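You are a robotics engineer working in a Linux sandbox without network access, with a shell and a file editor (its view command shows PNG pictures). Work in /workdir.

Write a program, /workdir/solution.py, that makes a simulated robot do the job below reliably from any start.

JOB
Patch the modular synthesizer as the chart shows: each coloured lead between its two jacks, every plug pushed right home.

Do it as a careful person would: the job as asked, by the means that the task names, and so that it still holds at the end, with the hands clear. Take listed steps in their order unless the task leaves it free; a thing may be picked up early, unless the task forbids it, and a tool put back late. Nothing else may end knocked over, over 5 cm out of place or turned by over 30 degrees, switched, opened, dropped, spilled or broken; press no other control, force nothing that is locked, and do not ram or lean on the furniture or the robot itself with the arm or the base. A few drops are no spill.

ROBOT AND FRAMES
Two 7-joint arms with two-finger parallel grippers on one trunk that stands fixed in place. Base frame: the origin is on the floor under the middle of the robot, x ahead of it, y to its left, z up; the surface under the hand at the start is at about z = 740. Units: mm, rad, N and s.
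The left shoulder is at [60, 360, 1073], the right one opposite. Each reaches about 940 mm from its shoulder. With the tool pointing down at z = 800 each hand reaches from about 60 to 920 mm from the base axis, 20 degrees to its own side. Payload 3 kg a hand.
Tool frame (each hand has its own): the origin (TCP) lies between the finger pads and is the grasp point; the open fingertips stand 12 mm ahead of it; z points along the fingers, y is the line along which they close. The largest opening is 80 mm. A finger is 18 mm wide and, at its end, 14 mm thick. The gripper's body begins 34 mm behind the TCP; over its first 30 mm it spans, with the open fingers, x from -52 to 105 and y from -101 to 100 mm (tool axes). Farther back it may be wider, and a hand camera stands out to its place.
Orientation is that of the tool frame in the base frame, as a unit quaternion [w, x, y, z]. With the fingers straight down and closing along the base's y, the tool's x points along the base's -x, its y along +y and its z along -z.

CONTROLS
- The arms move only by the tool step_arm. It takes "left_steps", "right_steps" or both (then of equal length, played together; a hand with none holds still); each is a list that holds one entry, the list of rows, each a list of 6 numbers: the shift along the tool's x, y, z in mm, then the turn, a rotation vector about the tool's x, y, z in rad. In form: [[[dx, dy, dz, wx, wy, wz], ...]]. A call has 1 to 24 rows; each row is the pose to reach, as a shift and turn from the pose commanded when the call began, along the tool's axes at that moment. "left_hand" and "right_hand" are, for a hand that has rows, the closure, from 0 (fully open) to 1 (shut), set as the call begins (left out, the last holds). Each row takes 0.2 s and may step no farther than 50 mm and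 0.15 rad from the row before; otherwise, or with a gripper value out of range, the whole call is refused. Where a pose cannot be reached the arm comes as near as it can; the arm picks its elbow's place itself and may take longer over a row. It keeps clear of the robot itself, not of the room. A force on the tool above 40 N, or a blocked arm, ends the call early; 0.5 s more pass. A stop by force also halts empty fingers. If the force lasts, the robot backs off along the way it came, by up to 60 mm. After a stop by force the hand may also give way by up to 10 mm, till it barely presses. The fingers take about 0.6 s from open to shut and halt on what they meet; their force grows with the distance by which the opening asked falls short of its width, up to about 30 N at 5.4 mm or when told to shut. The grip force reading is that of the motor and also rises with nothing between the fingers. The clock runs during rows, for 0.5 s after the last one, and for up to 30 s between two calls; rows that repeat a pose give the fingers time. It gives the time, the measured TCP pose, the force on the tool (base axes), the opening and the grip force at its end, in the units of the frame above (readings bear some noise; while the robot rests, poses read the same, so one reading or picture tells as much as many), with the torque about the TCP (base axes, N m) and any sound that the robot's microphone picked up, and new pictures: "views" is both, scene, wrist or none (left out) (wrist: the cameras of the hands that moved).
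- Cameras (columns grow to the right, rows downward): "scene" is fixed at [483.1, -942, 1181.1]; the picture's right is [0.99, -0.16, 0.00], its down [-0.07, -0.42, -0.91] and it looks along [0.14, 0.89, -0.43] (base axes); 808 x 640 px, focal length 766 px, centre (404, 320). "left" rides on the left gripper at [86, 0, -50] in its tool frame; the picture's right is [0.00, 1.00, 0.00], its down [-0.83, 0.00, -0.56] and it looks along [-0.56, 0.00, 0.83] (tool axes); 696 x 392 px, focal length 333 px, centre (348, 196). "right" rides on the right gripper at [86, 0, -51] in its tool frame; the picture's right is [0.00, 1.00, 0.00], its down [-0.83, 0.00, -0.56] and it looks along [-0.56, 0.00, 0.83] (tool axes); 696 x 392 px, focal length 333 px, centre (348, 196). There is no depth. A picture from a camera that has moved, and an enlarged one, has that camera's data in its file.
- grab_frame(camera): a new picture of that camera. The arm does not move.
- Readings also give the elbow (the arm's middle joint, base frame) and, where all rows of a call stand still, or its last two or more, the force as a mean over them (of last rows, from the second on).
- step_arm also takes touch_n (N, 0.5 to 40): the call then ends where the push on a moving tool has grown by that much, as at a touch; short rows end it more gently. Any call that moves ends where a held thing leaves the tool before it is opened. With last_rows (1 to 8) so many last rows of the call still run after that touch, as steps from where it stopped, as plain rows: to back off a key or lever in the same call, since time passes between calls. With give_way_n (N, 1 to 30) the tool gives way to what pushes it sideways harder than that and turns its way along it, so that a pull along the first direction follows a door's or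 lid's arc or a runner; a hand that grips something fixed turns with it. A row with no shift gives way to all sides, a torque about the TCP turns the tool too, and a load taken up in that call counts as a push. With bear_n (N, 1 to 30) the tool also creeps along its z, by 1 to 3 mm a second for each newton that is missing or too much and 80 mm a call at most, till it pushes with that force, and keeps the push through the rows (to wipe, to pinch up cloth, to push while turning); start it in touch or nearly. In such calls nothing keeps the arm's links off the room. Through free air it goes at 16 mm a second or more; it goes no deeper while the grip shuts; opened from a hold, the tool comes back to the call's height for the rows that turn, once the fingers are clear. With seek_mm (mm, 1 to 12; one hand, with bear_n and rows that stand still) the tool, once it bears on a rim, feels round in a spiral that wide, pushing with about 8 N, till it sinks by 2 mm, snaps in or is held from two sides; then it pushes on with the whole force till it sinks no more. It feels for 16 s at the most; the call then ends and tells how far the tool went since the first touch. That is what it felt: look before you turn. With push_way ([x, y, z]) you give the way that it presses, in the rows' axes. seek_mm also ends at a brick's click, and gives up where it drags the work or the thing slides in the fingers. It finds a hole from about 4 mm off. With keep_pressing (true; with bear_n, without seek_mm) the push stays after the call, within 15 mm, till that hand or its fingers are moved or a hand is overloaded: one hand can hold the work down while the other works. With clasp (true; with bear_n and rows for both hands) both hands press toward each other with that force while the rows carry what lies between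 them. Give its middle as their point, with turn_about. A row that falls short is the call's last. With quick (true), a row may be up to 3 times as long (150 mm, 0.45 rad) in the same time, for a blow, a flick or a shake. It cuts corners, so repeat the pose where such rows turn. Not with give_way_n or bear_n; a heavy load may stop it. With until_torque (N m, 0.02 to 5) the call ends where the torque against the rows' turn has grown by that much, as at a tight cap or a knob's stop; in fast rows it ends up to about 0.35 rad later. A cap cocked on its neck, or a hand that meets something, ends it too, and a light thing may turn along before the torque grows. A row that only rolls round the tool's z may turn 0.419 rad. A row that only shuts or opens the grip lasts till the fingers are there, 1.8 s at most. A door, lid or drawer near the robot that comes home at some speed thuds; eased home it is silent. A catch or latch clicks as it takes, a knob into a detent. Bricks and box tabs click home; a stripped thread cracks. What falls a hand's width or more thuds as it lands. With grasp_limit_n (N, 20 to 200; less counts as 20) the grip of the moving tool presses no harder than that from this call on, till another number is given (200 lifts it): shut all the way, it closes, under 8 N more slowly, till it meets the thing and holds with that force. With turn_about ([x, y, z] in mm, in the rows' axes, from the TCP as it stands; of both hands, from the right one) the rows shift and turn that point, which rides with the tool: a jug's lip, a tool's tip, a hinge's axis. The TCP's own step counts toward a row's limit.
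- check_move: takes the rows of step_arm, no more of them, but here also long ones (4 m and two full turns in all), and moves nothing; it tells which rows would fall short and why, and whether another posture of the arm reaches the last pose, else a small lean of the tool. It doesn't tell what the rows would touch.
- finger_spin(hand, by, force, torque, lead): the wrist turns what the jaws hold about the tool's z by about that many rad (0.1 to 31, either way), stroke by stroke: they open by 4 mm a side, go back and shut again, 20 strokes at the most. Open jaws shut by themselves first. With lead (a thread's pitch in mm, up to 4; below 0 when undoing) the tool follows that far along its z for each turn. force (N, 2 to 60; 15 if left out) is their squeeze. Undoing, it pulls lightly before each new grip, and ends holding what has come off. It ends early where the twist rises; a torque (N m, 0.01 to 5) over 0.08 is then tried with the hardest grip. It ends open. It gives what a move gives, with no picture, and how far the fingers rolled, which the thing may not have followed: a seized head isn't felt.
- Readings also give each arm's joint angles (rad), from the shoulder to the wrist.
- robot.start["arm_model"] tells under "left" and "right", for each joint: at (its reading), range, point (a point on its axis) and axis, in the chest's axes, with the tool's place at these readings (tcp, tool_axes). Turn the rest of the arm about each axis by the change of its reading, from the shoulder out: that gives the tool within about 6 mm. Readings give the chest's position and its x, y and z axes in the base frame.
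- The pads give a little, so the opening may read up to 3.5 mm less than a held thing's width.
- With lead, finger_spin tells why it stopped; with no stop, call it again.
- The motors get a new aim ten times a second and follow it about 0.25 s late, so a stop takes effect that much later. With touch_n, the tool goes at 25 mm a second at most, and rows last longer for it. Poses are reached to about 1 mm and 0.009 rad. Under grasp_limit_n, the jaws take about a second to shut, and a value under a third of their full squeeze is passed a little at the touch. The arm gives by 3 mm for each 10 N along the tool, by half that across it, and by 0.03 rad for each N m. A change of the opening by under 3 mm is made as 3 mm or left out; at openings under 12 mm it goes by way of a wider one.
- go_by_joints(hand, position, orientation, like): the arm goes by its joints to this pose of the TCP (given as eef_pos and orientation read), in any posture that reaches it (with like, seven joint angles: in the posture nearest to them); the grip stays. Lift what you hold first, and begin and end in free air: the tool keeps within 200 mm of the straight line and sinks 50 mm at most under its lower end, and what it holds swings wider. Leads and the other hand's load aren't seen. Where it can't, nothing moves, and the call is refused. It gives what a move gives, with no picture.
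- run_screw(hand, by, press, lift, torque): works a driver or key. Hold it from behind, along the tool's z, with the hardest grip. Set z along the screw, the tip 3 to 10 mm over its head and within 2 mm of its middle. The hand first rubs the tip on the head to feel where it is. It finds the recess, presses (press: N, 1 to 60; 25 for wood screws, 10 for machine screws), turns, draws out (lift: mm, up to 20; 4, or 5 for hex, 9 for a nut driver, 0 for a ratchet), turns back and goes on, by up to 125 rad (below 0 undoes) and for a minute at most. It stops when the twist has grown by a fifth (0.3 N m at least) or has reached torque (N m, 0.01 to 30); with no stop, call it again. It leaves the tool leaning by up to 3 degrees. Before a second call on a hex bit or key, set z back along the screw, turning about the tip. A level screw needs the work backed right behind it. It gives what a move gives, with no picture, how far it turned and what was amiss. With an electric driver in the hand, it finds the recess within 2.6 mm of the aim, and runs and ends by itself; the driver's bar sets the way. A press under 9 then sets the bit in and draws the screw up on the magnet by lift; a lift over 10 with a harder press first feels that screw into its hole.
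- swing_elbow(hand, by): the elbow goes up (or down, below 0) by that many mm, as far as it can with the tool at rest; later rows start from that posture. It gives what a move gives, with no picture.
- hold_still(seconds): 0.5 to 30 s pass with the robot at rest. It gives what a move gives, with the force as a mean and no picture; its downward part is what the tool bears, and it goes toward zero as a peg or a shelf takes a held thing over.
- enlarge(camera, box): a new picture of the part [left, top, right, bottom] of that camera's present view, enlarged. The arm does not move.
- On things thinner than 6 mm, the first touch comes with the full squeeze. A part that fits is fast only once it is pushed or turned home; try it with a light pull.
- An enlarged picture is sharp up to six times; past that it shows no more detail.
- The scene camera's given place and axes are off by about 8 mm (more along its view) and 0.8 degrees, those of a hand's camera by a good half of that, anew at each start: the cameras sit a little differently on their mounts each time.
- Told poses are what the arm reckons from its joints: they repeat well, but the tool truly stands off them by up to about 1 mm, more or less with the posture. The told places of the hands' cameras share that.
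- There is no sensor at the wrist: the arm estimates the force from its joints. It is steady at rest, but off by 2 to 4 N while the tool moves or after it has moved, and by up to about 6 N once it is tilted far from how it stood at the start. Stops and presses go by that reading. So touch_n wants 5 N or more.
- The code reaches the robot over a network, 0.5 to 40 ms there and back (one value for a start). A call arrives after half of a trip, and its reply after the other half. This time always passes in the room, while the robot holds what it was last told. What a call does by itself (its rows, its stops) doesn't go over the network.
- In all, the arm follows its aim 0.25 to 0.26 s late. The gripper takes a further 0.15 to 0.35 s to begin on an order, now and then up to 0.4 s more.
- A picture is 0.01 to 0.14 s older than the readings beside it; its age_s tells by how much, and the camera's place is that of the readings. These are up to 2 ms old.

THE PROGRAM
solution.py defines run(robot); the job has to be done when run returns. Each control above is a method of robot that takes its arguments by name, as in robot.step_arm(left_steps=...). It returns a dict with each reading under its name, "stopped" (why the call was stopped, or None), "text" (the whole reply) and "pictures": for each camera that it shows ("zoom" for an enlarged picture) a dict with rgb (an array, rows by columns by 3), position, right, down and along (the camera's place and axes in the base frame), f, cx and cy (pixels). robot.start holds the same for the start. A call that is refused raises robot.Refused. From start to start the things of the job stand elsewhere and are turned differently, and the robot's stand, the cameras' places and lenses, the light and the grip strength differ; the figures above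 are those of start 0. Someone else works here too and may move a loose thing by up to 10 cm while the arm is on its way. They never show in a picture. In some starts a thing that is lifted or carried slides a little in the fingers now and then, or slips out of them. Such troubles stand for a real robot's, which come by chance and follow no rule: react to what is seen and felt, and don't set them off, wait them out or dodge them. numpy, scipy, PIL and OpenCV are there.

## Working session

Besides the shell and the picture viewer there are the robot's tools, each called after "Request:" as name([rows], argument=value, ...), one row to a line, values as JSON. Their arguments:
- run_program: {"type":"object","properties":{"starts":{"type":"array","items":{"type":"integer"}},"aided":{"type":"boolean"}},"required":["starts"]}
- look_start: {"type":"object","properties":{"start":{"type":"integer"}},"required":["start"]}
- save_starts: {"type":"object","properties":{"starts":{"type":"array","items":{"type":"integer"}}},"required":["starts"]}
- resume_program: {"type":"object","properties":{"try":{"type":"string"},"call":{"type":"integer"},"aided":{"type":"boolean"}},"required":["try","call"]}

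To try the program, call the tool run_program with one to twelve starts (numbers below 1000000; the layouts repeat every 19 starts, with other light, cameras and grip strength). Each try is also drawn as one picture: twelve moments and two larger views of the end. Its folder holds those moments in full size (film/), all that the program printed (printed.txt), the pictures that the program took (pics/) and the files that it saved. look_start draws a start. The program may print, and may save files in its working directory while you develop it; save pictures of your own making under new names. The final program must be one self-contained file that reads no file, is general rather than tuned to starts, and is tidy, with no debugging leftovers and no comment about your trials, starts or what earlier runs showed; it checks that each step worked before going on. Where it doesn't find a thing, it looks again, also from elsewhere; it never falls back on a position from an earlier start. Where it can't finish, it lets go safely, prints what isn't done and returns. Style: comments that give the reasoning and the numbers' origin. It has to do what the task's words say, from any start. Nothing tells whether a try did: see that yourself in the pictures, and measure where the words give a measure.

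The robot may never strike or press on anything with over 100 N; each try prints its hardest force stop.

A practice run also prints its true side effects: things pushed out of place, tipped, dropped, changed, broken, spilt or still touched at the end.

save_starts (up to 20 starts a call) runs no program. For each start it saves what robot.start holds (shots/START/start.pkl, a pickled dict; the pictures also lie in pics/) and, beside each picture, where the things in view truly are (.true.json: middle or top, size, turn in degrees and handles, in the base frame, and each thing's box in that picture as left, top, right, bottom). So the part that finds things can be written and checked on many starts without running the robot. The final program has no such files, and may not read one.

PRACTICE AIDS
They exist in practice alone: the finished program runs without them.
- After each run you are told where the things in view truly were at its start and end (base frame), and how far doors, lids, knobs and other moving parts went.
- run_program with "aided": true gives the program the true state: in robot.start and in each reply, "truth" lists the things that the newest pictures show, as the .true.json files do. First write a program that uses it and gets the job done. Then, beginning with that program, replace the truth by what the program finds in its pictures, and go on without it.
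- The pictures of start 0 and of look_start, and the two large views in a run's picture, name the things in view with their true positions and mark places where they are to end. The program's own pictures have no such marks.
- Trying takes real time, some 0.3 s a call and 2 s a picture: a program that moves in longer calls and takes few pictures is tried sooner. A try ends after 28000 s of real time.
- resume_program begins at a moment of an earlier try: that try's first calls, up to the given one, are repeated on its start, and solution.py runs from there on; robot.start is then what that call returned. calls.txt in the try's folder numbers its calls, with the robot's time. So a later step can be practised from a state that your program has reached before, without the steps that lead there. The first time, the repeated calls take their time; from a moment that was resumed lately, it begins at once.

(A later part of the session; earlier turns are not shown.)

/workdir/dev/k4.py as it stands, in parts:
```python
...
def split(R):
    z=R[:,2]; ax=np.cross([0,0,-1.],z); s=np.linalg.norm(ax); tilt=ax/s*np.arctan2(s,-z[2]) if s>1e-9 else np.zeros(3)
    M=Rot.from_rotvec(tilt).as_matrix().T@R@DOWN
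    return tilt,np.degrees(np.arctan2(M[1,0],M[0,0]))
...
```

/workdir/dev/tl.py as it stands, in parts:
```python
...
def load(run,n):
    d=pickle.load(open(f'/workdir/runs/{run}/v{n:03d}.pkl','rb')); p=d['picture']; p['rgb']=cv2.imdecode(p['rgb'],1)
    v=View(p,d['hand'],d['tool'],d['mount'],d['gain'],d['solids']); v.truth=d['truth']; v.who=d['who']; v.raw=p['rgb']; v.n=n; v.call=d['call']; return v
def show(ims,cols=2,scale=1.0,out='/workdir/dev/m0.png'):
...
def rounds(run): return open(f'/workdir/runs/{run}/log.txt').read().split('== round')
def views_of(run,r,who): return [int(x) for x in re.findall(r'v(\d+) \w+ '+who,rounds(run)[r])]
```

View /workdir/dev/m0.png

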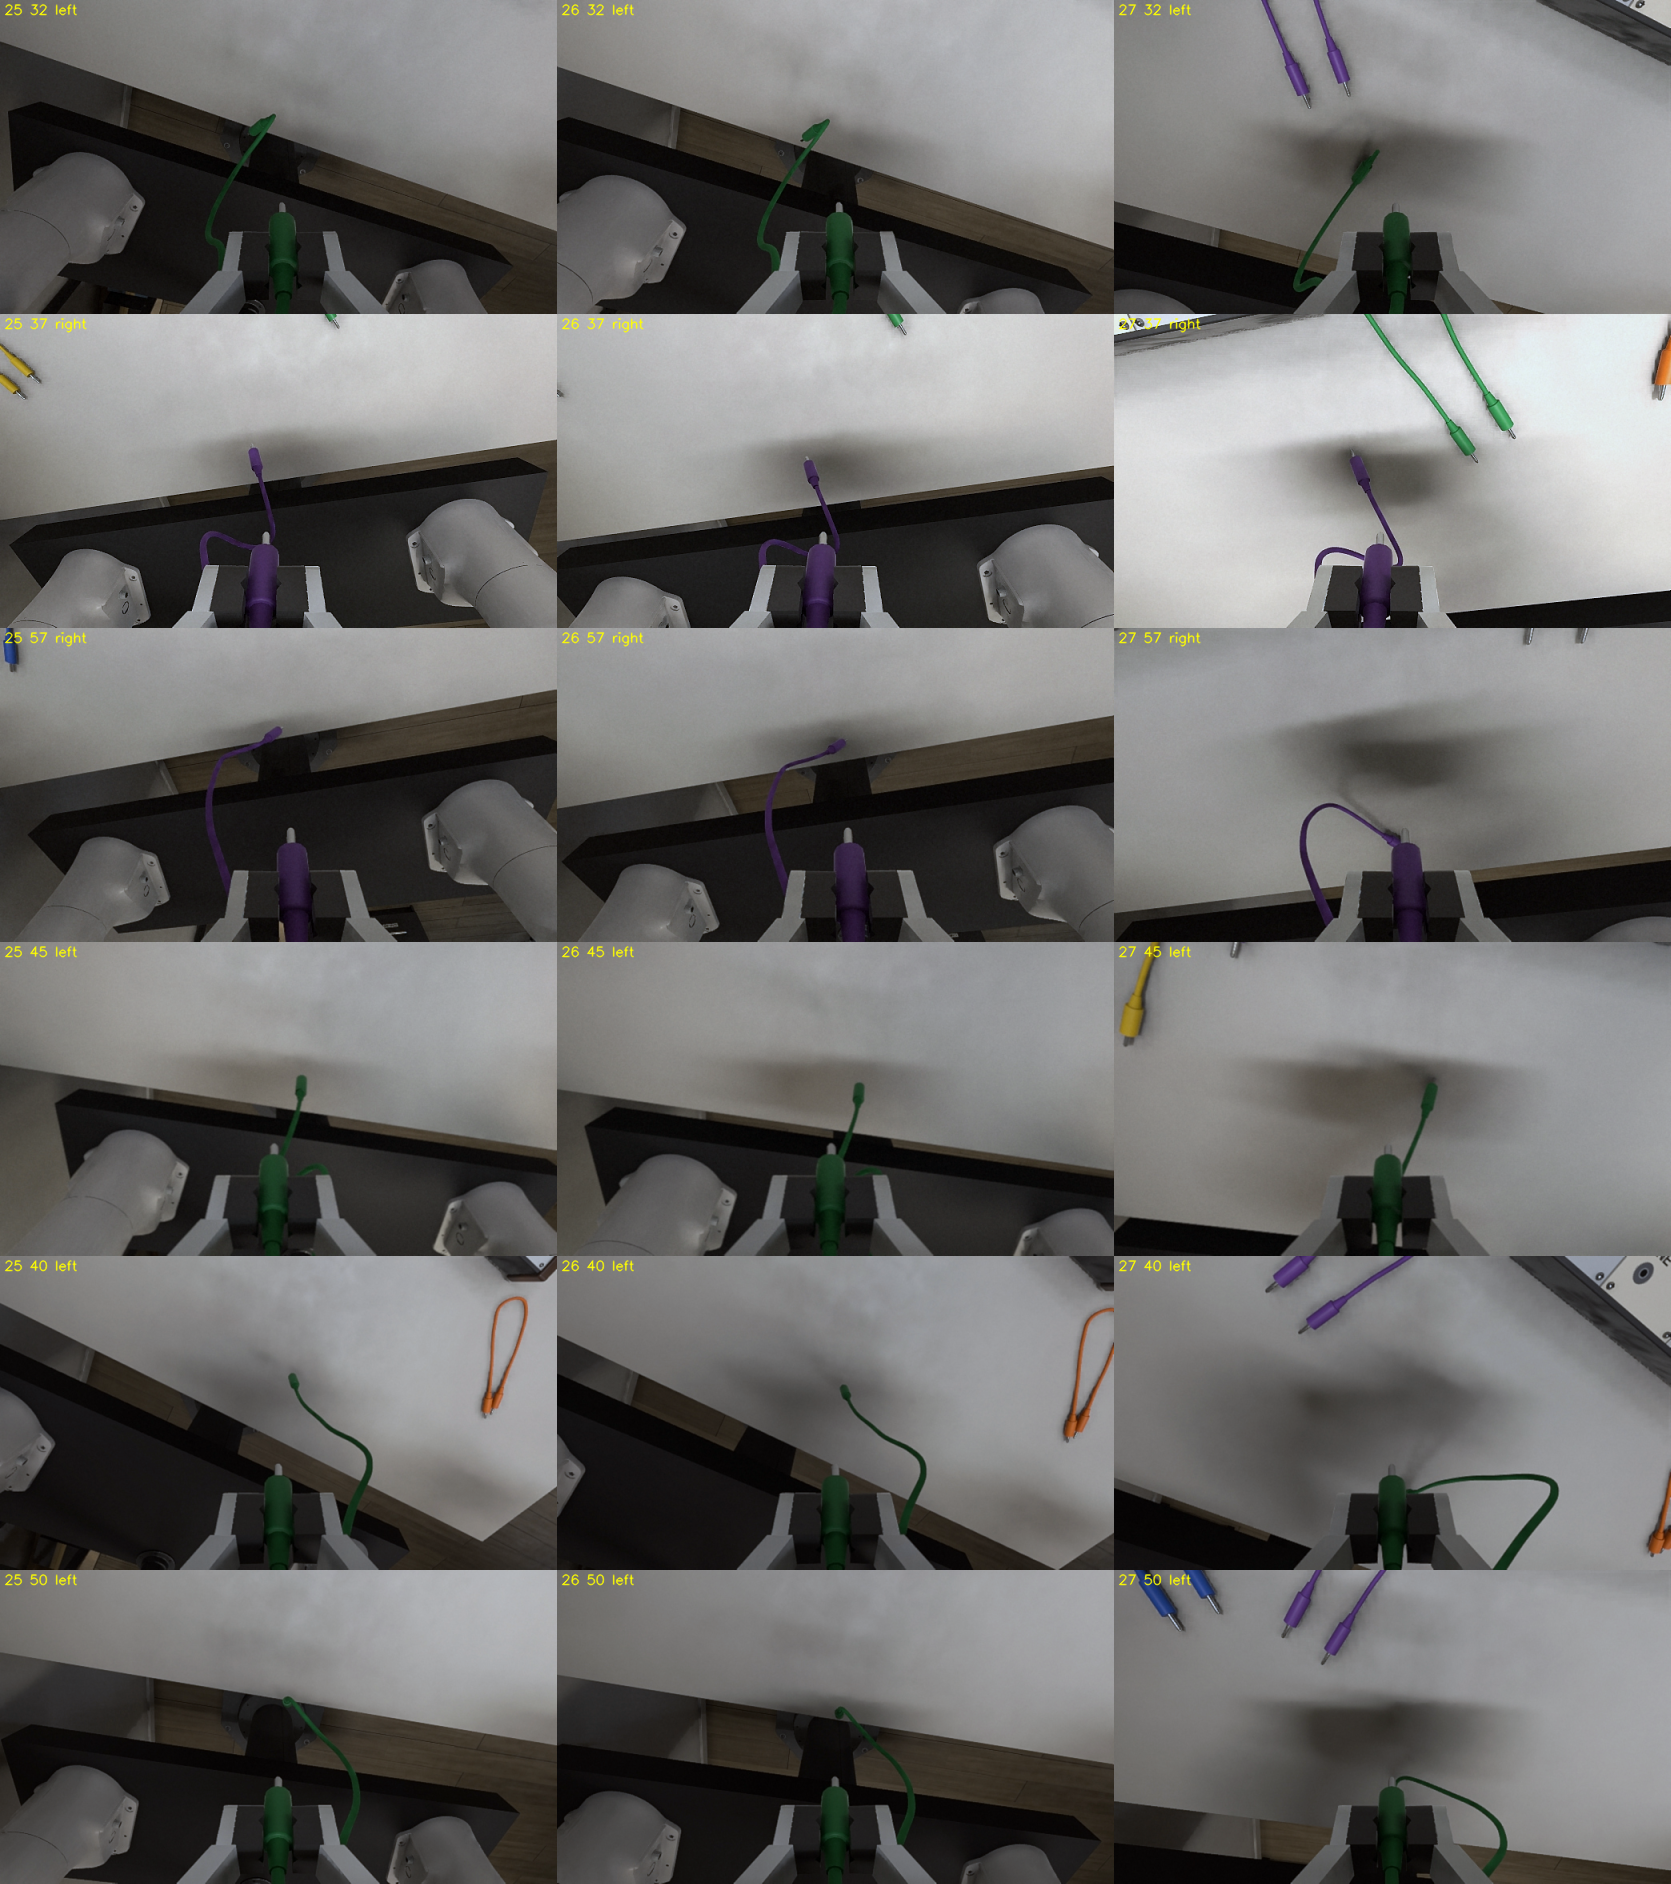

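View /workdir/dev/m1.png

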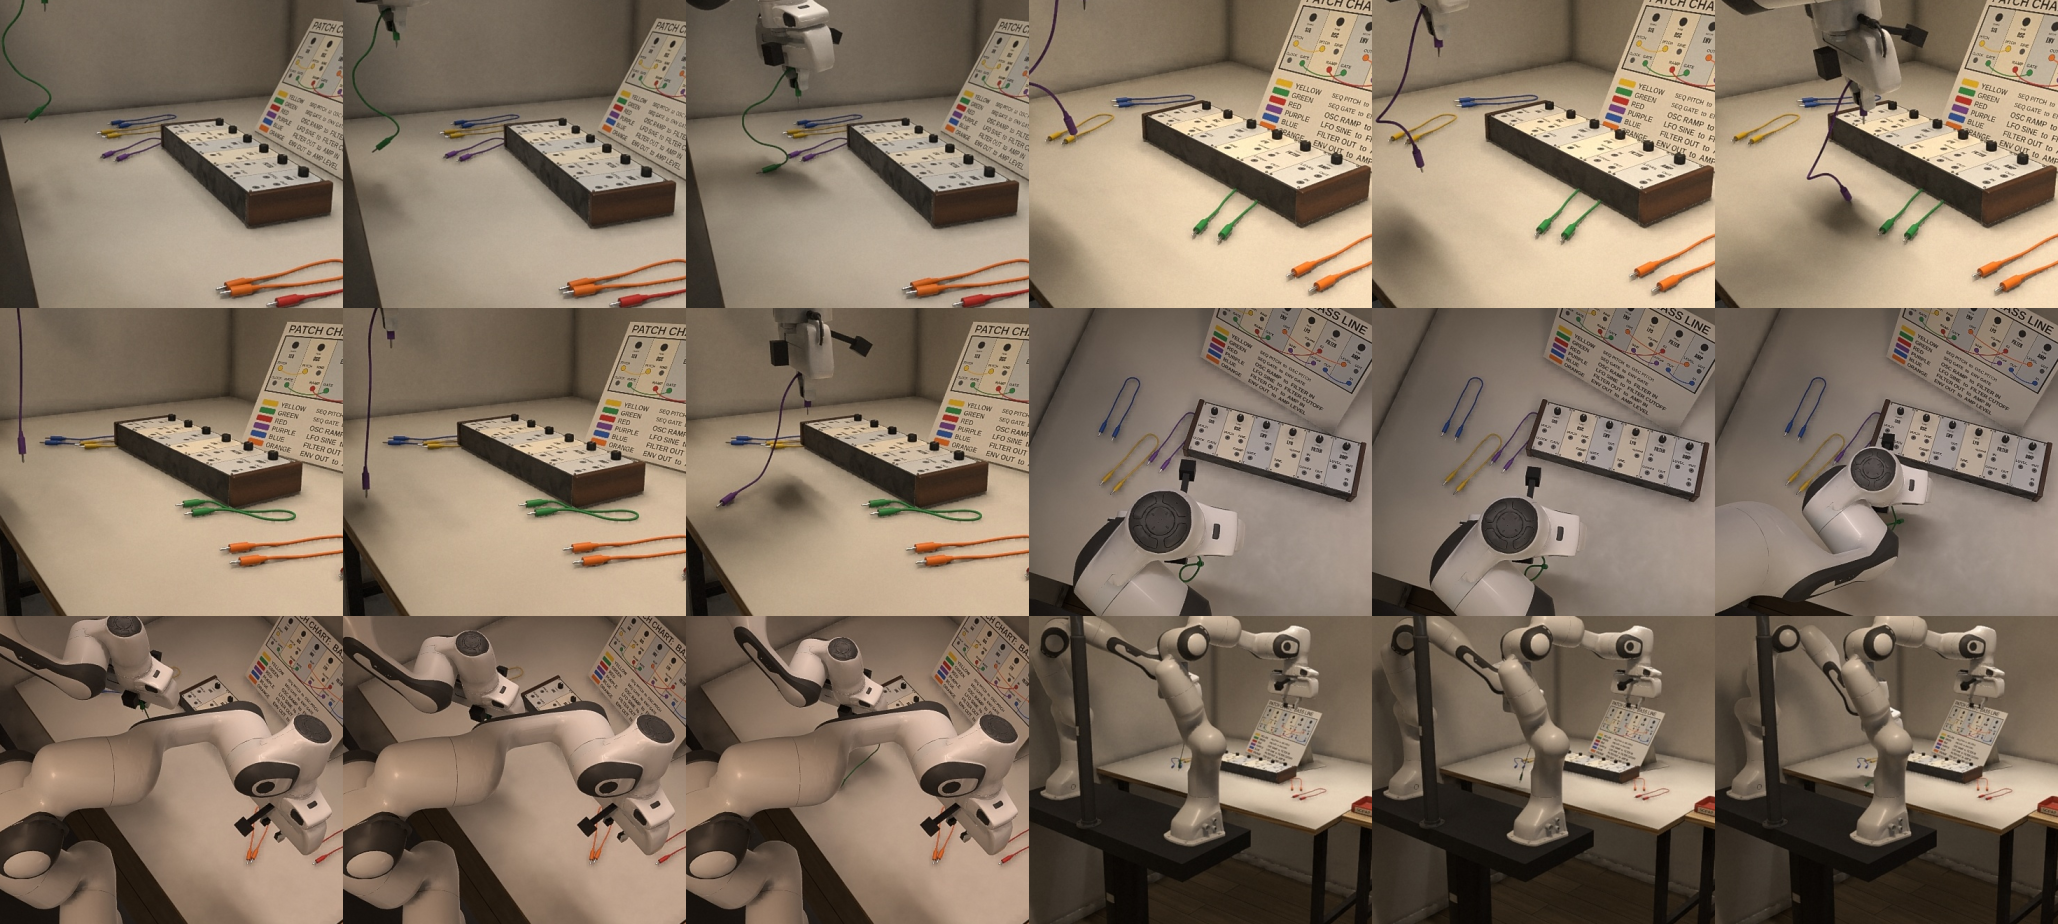

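```bash
cd /workdir/dev; for s in 32 37 57 45 40 50; do grep LAND ../runs/039_start$s/printed.txt; ls ../runs/039_start$s/film | tail -2 | tr '\n' ' '; done; cat > t30.py <<'E'
from tl import *
ims=[]
for s in (32,37,57,45,40,50):
    fs=sorted(glob.glob(f'/workdir/runs/039_start{s}/v*.pkl'))
    vs=[load(f'039_start{s}',int(f[-7:-4])) for f in fs[-4:]]
    vs=[v for v in vs if v.who=='survey'][:2]
    for v in vs: v.who=str(s); ims.append(v)
show(ims,3,0.9)
E
python3 t30.py
```

```text
LAND green 1 125 1 way -2
10_150s.png 11_161s.png LAND purple 11 97 -31 way -79
10_152s.png 11_164s.png LAND purple 11 62 16 way 119
10_144s.png 11_156s.png LAND green 1 127 35 way 65
10_147s.png 11_156s.png LAND green 1 186 24 way -1
10_154s.png 11_164s.png LAND green 1 169 8 way 16
10_148s.png 11_162s.png 
```

View /workdir/dev/m0.png

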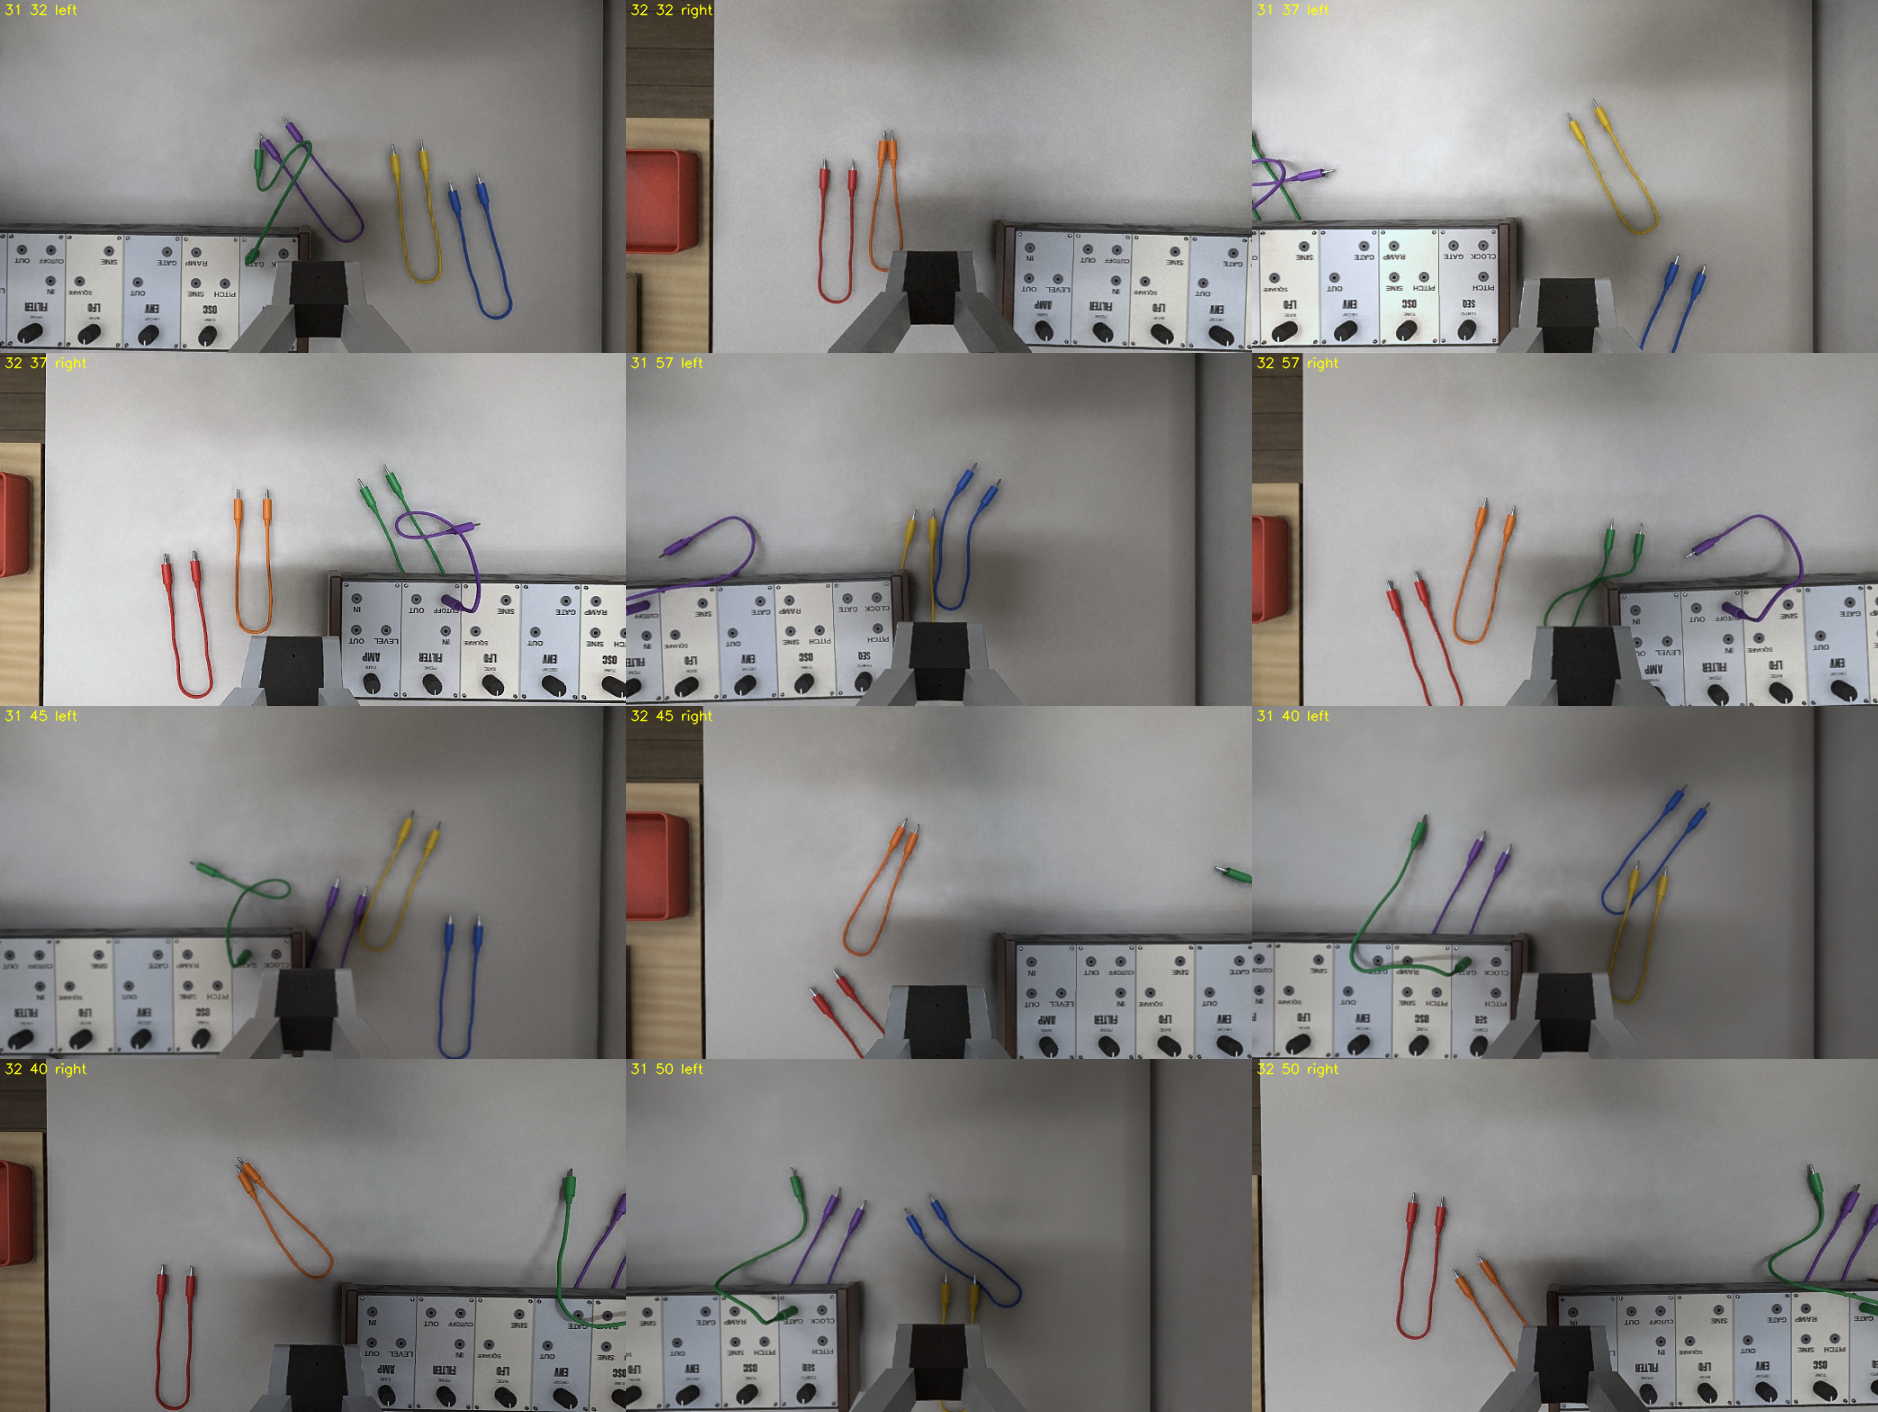

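```bash
cd /workdir; python3 dev/sum.py 038_start32 | cut -c1-260; cat dev/t27.py; cat dev/x2.py; ls runs/038_start32 | grep jpg | head -30
```

```text
#### 038_start32
r2 c90 green a1 j6 L 532 193 745 -170 0 plug  {refused} [in F -8.89] !! green plug did not go into its jack
r3 c138 green a1 j6 L 472 188 745 27 0 plug  !! green lead is not where it was
r4 c168 green a1 j- L 469 226 746 20 0 plug  !! fingers find no room beside green lead
r5 c191 green a1 j6 L 482 229 745 16 15 plug  !! green lead is not where it was
r6 c206 green a1 j- -  [in F 3.62] ok
r7 c245 green a1 j6 L 502 138 745 -171 0 plug  !! green lead is not where it was
r8 c260 green a1 j- L 509 143 745 -176 0 plug  !! green lead is not where it was
r9 c274 green a1 j6 - 
r10 c286 green a1 j- L 475 187 742 148 20 cord  !! green lead is not where it was
r11 c300 green a1 j- L 539 167 742 172 0 cord  !! green lead is not where it was
r12 c314 green a1 j6 L 481 217 745 150 0 plug  !! green lead is not where it was
r13 c328 green a1 j6 L 496 221 745 148 -15 plug  !! green lead is not where it was
r14 c342 green a1 j- - 
r23 c763 orange a- j- R 562 -346 742 -15 0 cord 
END seated [1, 2, 3, 5, 8, 10, 11, 12, 13, 15] real 4386 s
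from tl import *
import sys
ims=[]
for a in sys.argv[1:]:
    run,r=a.split(':'); run=f'038_start{run}' if '_' not in run else run
    vs=[load(run,n) for n in views_of(run,int(r),'survey')]
    st=sorted(glob.glob(f'/workdir/runs/{run}/state*.pkl'))[int(r)-1]; panel=Panel(*pickle.load(open(st,'rb'))['panel'])
    m=re.search(r'ROUND (\w+) anchor (\w+)',rounds(run)[int(r)]); y=JACK_XY[int(m[2]),1] if m[2]!='None' else 0
    pt=panel.place([-90,y,-50])
    for v in vs[:2]:
        u=v.project(pt).astype(int); im=np.pad(np.clip(v.rgb,0,255).astype(np.uint8),((300,300),(300,300),(0,0)))
        u=np.clip(u,[-150,-150],[840,540])+300
        im=cv2.resize(im[u[1]-105:u[1]+105,u[0]-115:u[0]+115],None,fx=1.5,fy=1.5,interpolation=cv2.INTER_CUBIC); cv2.putText(im,f'{a} {v.hand}',(4,14),0,.5,(255,255,0),1,cv2.LINE_AA); ims.append(im)
show(ims,4)
for _n in ("insert",): _after(_n)
MAX_ROUNDS = 24
s0090_insert.jpg
s0131_trouble.jpg
s0164_trouble.jpg
s0187_trouble.jpg
s0202_trouble.jpg
s0240_insert.jpg
s0256_trouble.jpg
s0270_trouble.jpg
s0296_trouble.jpg
s0310_trouble.jpg
s0324_trouble.jpg
s0338_trouble.jpg
s0411_insert.jpg
s0457_insert.jpg
s0510_insert.jpg
s0558_insert.jpg
s0612_insert.jpg
s0661_insert.jpg
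s0715_insert.jpg
s0763_insert.jpg
s0841_insert.jpg
```

```bash
cd /workdir/dev; python3 t27.py 32:2 32:3 32:4 32:5 32:7 32:8 32:9 32:10 32:11 32:12 32:13 32:14; cat > t31.py <<'E'
from tl import *
import sys
ims=[]
run=sys.argv[1]
for r in sys.argv[2:]:
    for n in views_of(run,int(r),'aim')[:2]:
        v=load(run,n); v.who='r'+r; ims.append(v)
show(ims,4,0.7,'/workdir/dev/m1.png')
E
python3 t31.py 038_start32 3 5 7 8 10 12; grep -n "aimed" ../runs/038_start32/log.txt | head -14 | cut -c1-200
```

```text
49:    aimed (array([ 512.7, -134. ,  745.2]), array([-52.5, -22.2,   0.9]), 0.9, False)
122:    aimed (array([534.1, 193.6, 746.1]), array([-54.9, -12. ,  -9.2]), 0.9, False)
176:    aimed (array([471.2, 188.6, 745.7]), array([50.7, 26.1,  0.9]), 0.47, False)
185:    aimed (array([470. , 213.9, 746. ]), array([44.3, 35.8,  2.2]), 0.79, False)
193:    aimed None
212:    aimed (array([480.5, 230.5, 745.1]), array([53.3, 20.2,  0.4]), 0.67, False)
221:    aimed (array([482. , 229.8, 746.4]), array([54.8, 15.5,  2.6]), 0.74, False)
240:    aimed None
306:    aimed None
324:    aimed None
391:    aimed None
409:    aimed None
446:    aimed (array([440.7, 261.9, 746.3]), array([-53.8, -18.9,   1.1]), 0.97, False)
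508:    aimed (array([430.5, -42.2, 745.8]), array([-54. ,  18.2,   0.8]), 0.94, False)
```

View /workdir/dev/m0.png

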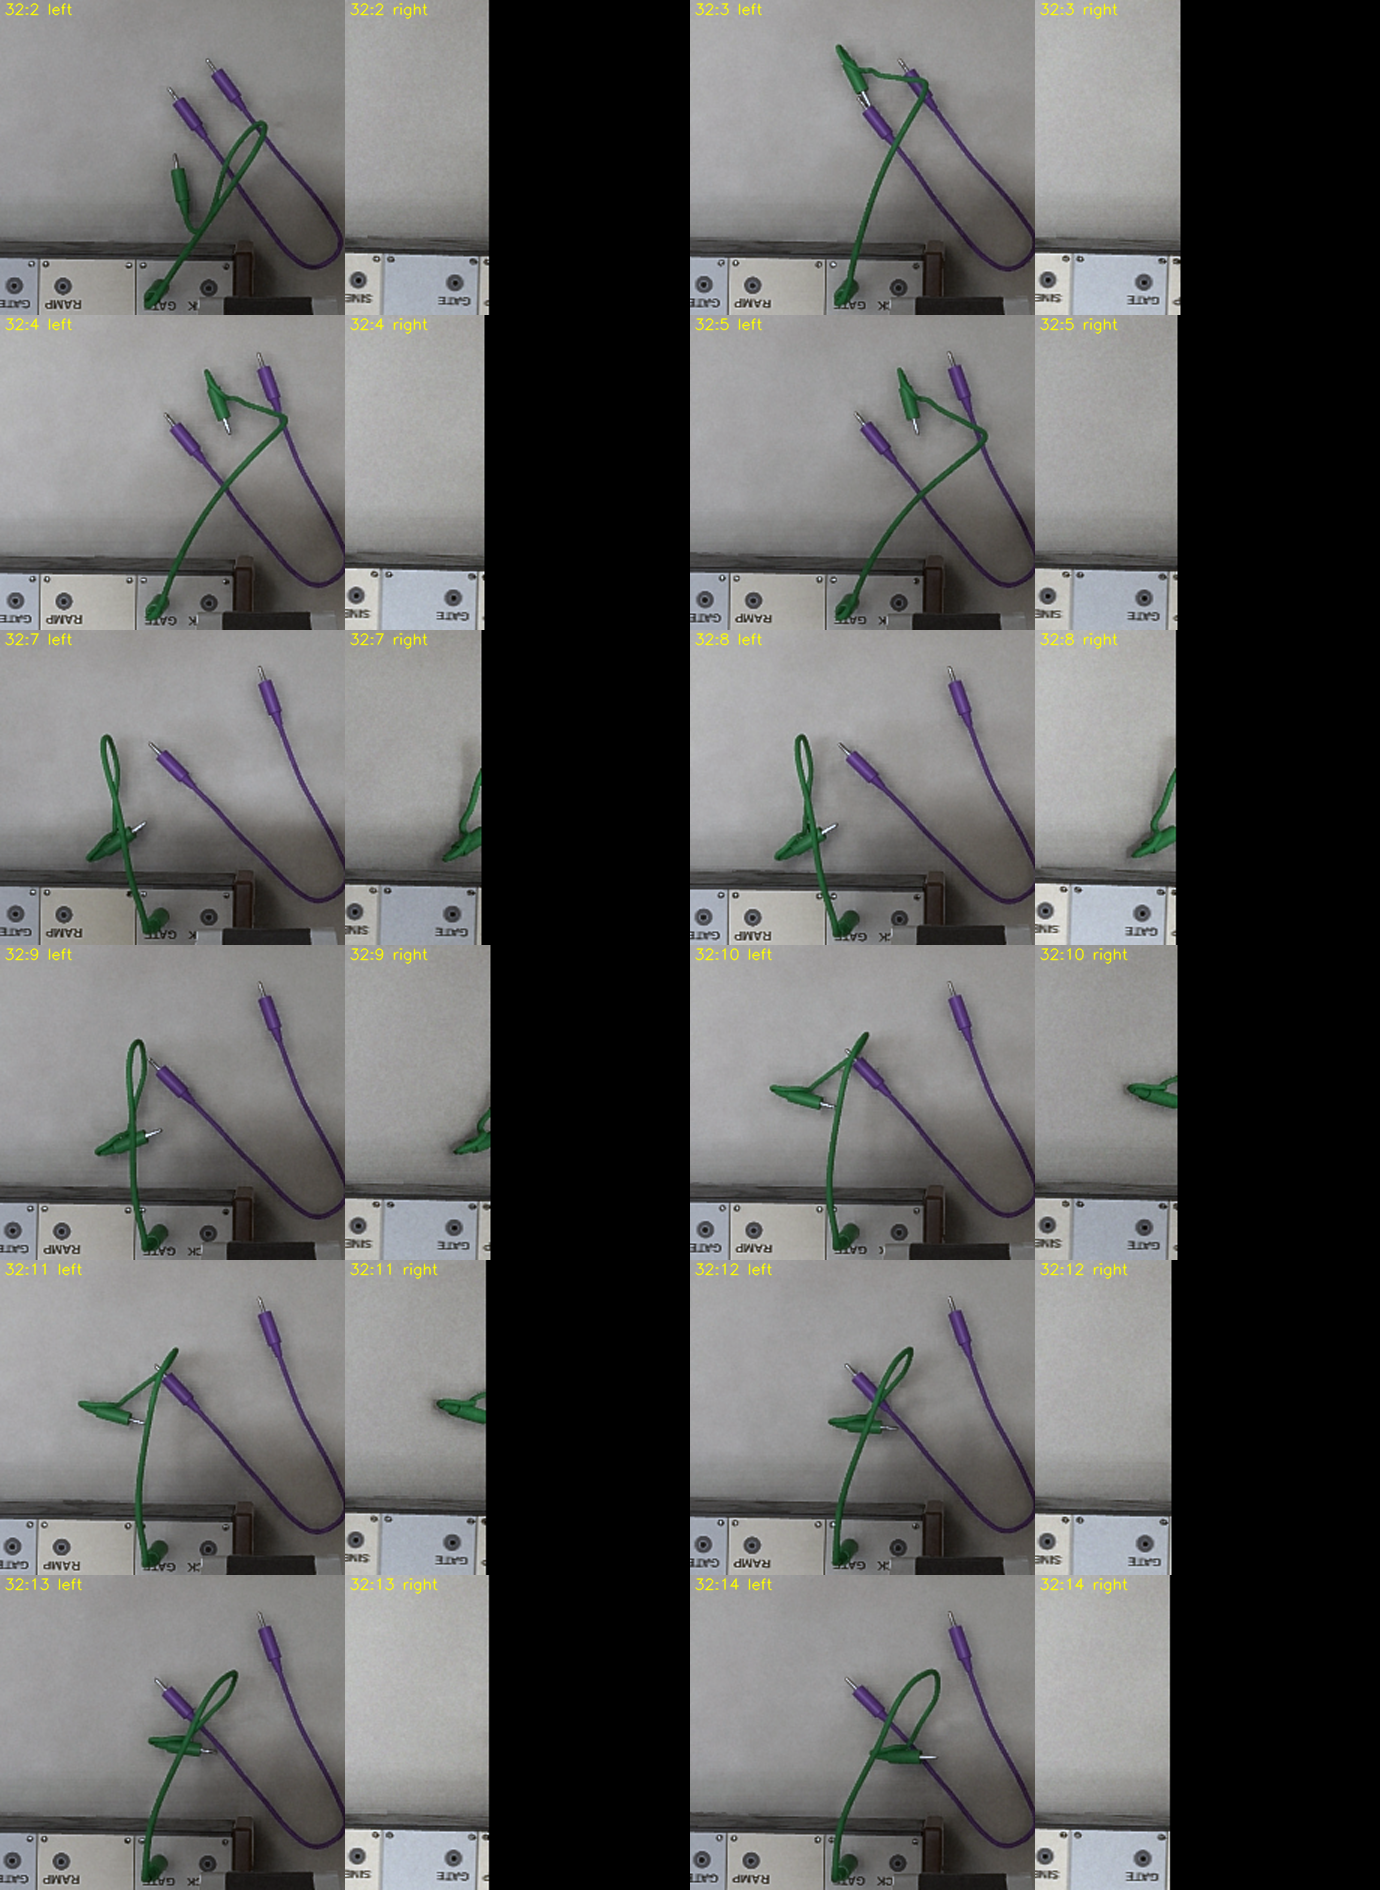

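View /workdir/dev/m1.png

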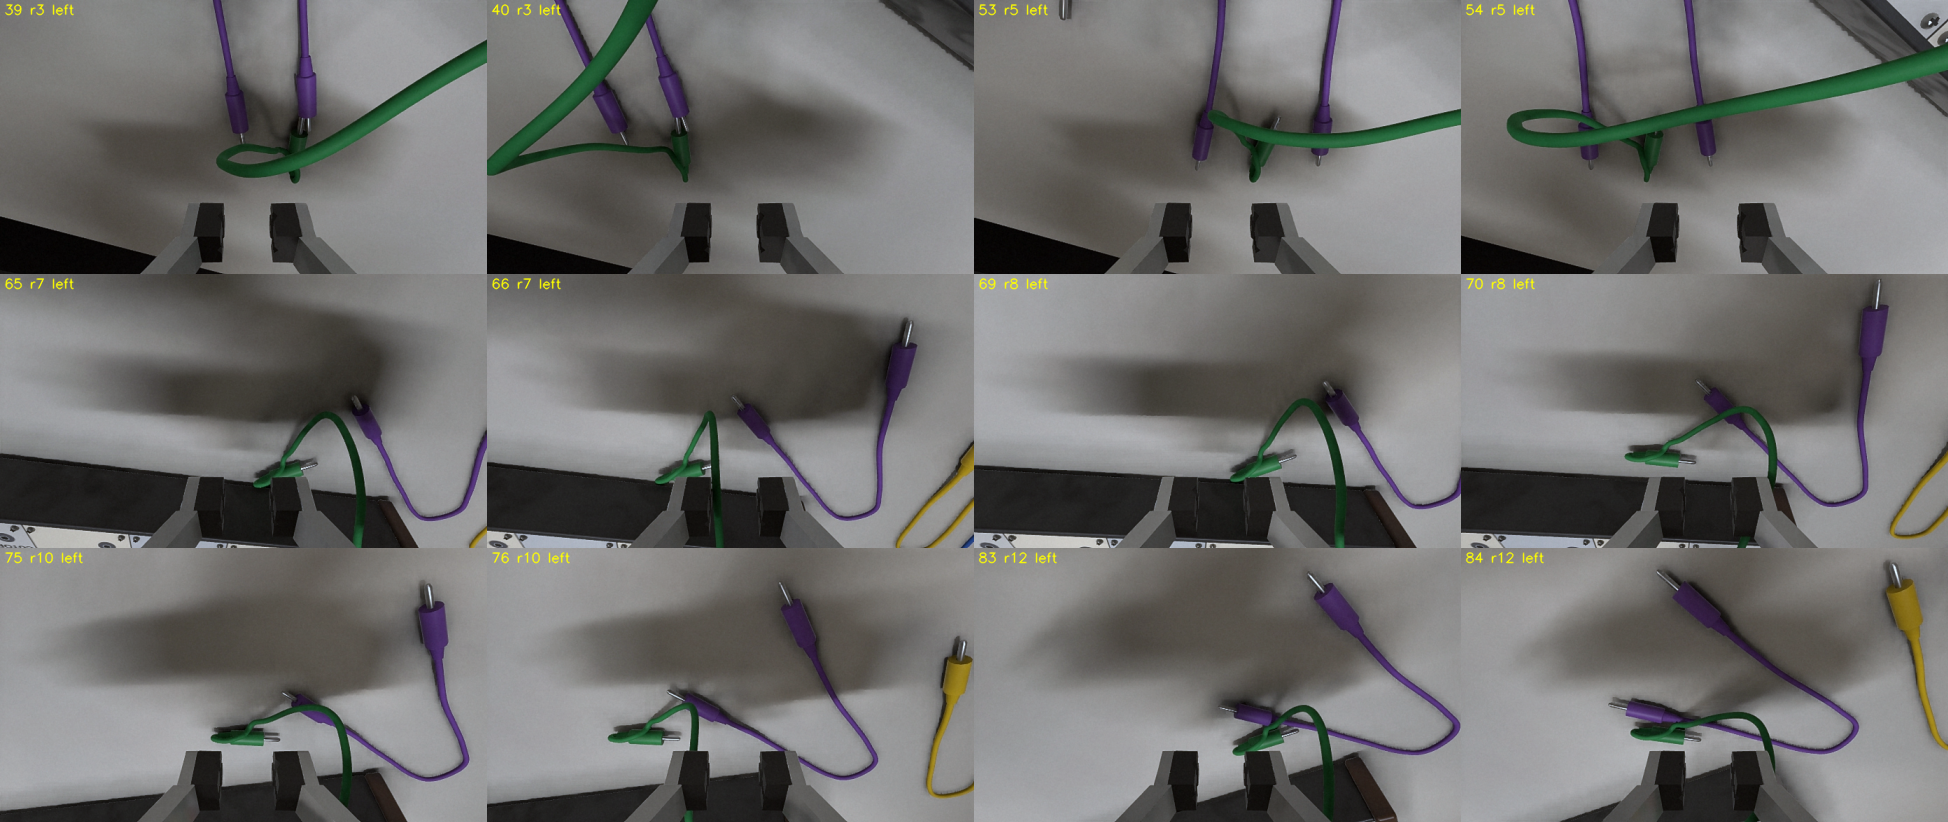

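```bash
cd /workdir/dev; python3 - <<'E'
from tl import *
r=rounds('038_start32')[2]
print('\n'.join(l[:210] for l in r.split('\n')))
run='038_start32'
ims=[load(run,int(n)) for n in re.findall(r'v(\d+) \w+ (?:hand_over|insert|aim)',r)]
ims.append(cv2.imread('/workdir/runs/038_start32/s0131_trouble.jpg')[120:512,60:756,::-1])
show(ims,4,0.7)
E
```

```text
 2 after call 90, real 400 s, cpu 26 s, seated [1]
    c91 t=153.4 look_from L p=[ 589.6  224.8 1018.5] F=[ 0.  -2.1  0.4] op=0.0 q=[-0.3  0.2  0.5  1.9 -0.1  1.2 -1.1] ey=355 {'left_hand': 1.0, 'right_hand': 1.0}  
    c91 t=153.4 look_from R p=[ 496.7 -365.2 1099.8] F=[-1.7 -1.3 -0.4] op=0.0 q=[-0.4 -0.1  0.4  2.1  0.   1.6 -0. ] ey=-346 {'left_hand': 1.0, 'right_hand': 1.0}  
    c92 t=156.7 look_from L p=[ 563.   259.2 1050. ] F=[-0.9 -1.3  0.7] op=0.0 q=[-0.2  0.3  0.4  1.7  0.   1.7  0.2] ey=359 {'left_hand': 1.0, 'right_hand': 1.0}  
    c92 t=156.7 look_from R p=[ 562.6 -259.6 1050.2] F=[-2.7  0.5  0.7] op=0.0 q=[-0.3  0.3  0.5  1.7 -0.   1.7  0.2] ey=-366 {'left_hand': 1.0, 'right_hand': 1.0}  
    v028 left survey f=333
    v029 right survey f=333
ROUND green anchor 1 jack 6 ('left', array([532.7, 193.2, 745.6]), -170, 0, True) pinned False
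    c95 t=162.0 unwind R p=[ 429.9 -470.1 1149.5] F=[-1.9 -0.8  0.9] op=0.0 q=[-0.5 -0.4  0.2  2.3  0.   1.5 -0.3] ey=-313 {'hand': 'right'}  
    c96 t=163.9 pick L p=[532.2 193.5 941.8] F=[1.1 0.1 2.7] op=0.0 q=[-0.1  0.1  0.4  2.4 -0.   0.7  0.5] ey=334   
    c97 t=165.8 aim L p=[539.5 158.8 821.9] F=[-0.2 -0.8  0.9] op=20.0 q=[ 0.   0.4  0.4  2.3 -0.3  0.5  0.8] ey=330 {'left_hand': 0.74}  
    v030 left aim f=333
    c99 t=167.2 aim L p=[526.5 228.8 822.3] F=[-0.6 -2.9  1.2] op=20.0 q=[-0.1  0.3  0.4  2.4 -0.3  0.4  0.6] ey=353 {'left_hand': 0.74}  
    v031 left aim f=333
    aimed (array([534.1, 193.6, 746.1]), array([-54.9, -12. ,  -9.2]), 0.9, False)
    c101 t=170.0 straddle L p=[532.9 191.7 798.4] F=[ 0.6 -0.4  0.9] op=20.0 q=[ 0.2  0.4  0.1  2.4 -0.6  0.2  1. ] ey=318 {'left_hand': 0.74}  
    c102 t=171.3 straddle L p=[532.5 194.2 768.1] F=[-0.2 -1.   2.5] op=20.0 q=[ 0.2  0.5  0.   2.4 -0.6  0.1  1.1] ey=308   
    c103 t=173.1 touch_down L p=[532.2 192.8 756.3] F=[-0.1 -0.7  3. ] op=20.0 q=[ 0.3  0.5  0.   2.4 -0.6  0.1  1.1] ey=302 {'touch_n': 6}  
    c104 t=175.3 touch_down L p=[532.1 193.5 753.7] F=[-0.3 -1.2  3.5] op=20.0 q=[ 0.3  0.5  0.   2.4 -0.6  0.1  1.1] ey=301 {'touch_n': 6}  stopped in row 8 (left hand): the force on the tool changed by as muc
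    c105 t=176.6 pick L p=[532.1 193.5 753.7] F=[-0.2 -1.3  3.4] op=10.0 q=[ 0.3  0.5  0.   2.4 -0.6  0.1  1.1] ey=301 {'left_hand': 1.0}  
    c106 t=178.5 hand_over L p=[546.8 193.2 883.4] F=[-0.6 -1.9 -0.7] op=10.0 q=[ 0.   0.2  0.3  2.4 -0.3  0.4  0.8] ey=332   
NOTE refused
    c108 t=180.7 unwind L p=[523.1 180.6 890. ] F=[ 0.6 -0.4  0.9] op=10.0 q=[ 0.1  0.1  0.3  2.5  0.3  0.5 -0.2] ey=329 {'hand': 'left'}  
    c109 t=182.8 unwind L p=[502.  147.4 904.6] F=[ 0.8 -1.6  0. ] op=10.0 q=[ 0.1  0.1  0.3  2.5  0.9  0.6 -1.3] ey=328 {'hand': 'left'}  
    c110 t=184.9 unwind L p=[500.  105.1 935.8] F=[-1.  -0.6 -0.4] op=10.0 q=[ 0.   0.1  0.4  2.5  1.5  0.7 -2.3] ey=327 {'hand': 'left'}  
    c111 t=189.2 hand_over R p=[ 421.4  -13.9 1012. ] F=[ 1.3  2.2 -0.4] op=32.0 q=[-0.2 -0.2  0.8  2.5  1.3  0.9  1. ] ey=-305 {'right_hand': 0.6}  
    v032 right hand_over f=1441
    c113 t=191.4 hand_over R p=[ 617.3   25.8 1011.5] F=[-1.4 -0.6  0.3] op=32.0 q=[-0.1  0.5  0.7  1.8  0.8  0.8  1.3] ey=-336 {'right_hand': 0.6}  
    v033 right hand_over f=1432
    offered 0.8 [-1.7  3.5  8.5] [56.6  3.9  5.6]
    c115 t=194.3 hand_over R p=[509.9  66.1 995.8] F=[-1.   0.7  0.9] op=32.0 q=[-0.1  0.3  0.8  2.1  1.   0.7  1.2] ey=-323   
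    c116 t=196.0 hand_over R p=[507.9  80.4 960.2] F=[-0.8 -2.3  2. ] op=32.0 q=[-0.1  0.4  0.8  2.1  1.   0.6  1.1] ey=-318   
    c117 t=197.5 hand_over R p=[506.8  82.1 951.8] F=[-0.8 -2.3  4.4] op=32.0 q=[-0.1  0.4  0.8  2.1  1.   0.6  1.1] ey=-317 {'touch_n': 8}  
    c118 t=203.2 hand_over R p=[506.2  82.9 952.1] F=[ 0.8 -0.7  4.9] op=11.5 q=[-0.1  0.4  0.8  2.1  1.   0.6  1.1] ey=-317 {'right_hand': 1.0}  
    c119 t=204.6 hand_over L p=[498.3 104.  935.9] F=[-3.1 -1.4 -1.3] op=29.5 q=[ 0.   0.1  0.4  2.5  1.6  0.7 -2.3] ey=327 {'left_hand': 0.62}  
    c120 t=206.5 hand_over L p=[478.4 212.3 961.7] F=[ 0.4 -3.4  0.1] op=30.0 q=[ 0.  -0.1  0.1  2.6  1.3  0.9 -2.3] ey=351   
    c121 t=209.9 unwind L p=[ 430.1  440.5 1149.9] F=[ 0.8 -1.8  0.1] op=30.0 q=[-0.5 -0.5  0.2  2.3  0.1  1.5 -0.3] ey=309 {'hand': 'left'}  
    c122 t=213.8 insert R p=[559.8  85.4 926.6] F=[-2.1 -0.3  1. ] op=11.0 q=[ 0.2  0.5  0.5  1.9 -0.   0.6  0.3] ey=-277   
    c123 t=217.8 insert R p=[612.9  87.9 901.9] F=[-1.3  0.9  1. ] op=11.0 q=[ 0.4  0.8  0.5  1.4 -0.7  1.2 -1. ] ey=-225   
    v034 right insert f=333
    c125 t=220.7 insert R p=[612.5  87.9 848.2] F=[-3.5  0.3 -0.1] op=11.0 q=[ 0.4  0.9  0.5  1.4 -0.7  1.1 -1. ] ey=-216   
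    v035 right insert f=714
    c127 t=222.2 insert R p=[613.3  87.7 834.3] F=[-1.6  1.2  1.4] op=11.0 q=[ 0.4  0.9  0.5  1.4 -0.7  1.1 -1. ] ey=-214   
    c128 t=239.8 insert R p=[611.6  87.5 809.2] F=[-1.6 -1.2 14.2] op=11.0 q=[ 0.4  0.9  0.5  1.4 -0.7  1.  -1. ] ey=-215 {'bear_n': 12, 'seek_mm': 4} ['the right tool went since the first touch: [-2.3, -0.9, -
    v036 right insert f=879
    insert green 6 snap False proud -8.89 off [ -1.8   0.6 -22.9] match 1.0
    c130 t=241.9 insert R p=[610.1  87.6 873.4] F=[-1.7  0.7  0.8] op=11.0 q=[ 0.4  0.8  0.5  1.5 -0.7  1.1 -1. ] ey=-224   
TROUBLE the green plug did not go into its jack
    c132 t=243.2 withdraw R p=[610.4  87.2 902.2] F=[ 0.2  0.8 -1.1] op=11.0 q=[ 0.4  0.8  0.5  1.4 -0.7  1.1 -1.1] ey=-227   
    c133 t=246.8 unwind R p=[475.3 190.  902.5] F=[-1.2  0.6  1. ] op=11.0 q=[ 0.7  0.6  0.3  1.6 -0.2  0.9  1. ] ey=-183 {'hand': 'right'}  
    c134 t=248.7 put_down R p=[410.5 191.1 805.1] F=[-1.6  0.7  1.8] op=11.0 q=[ 0.8  0.7  0.2  1.8 -0.3  0.7  1.2] ey=-159   
    c135 t=251.6 put_down R p=[410.5 190.6 757. ] F=[-2.2 -1.4  3.3] op=11.0 q=[ 0.8  0.8  0.2  1.8 -0.3  0.6  1.2] ey=-145 {'touch_n': 6}  
    c136 t=253.0 put_down R p=[410.6 190.6 756.5] F=[-1.8 -1.2  2.8] op=29.8 q=[ 0.8  0.8  0.2  1.8 -0.3  0.6  1.2] ey=-144 {'right_hand': 0.62}  
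    c137 t=255.1 put_down R p=[409.9 191.  959.6] F=[ 0.1 -0.4 -0.3] op=30.0 q=[ 0.7  0.4  0.3  1.8 -0.2  1.   1.1] ey=-202   
    c138 t=258.0 unwind R p=[ 429.8 -469.9 1149.8] F=[-1.3 -0.6 -0.6] op=30.0 q=[-0.5 -0.4  0.2  2.3  0.   1.5 -0.3] ey=-312 {'hand': 'right'}  
```

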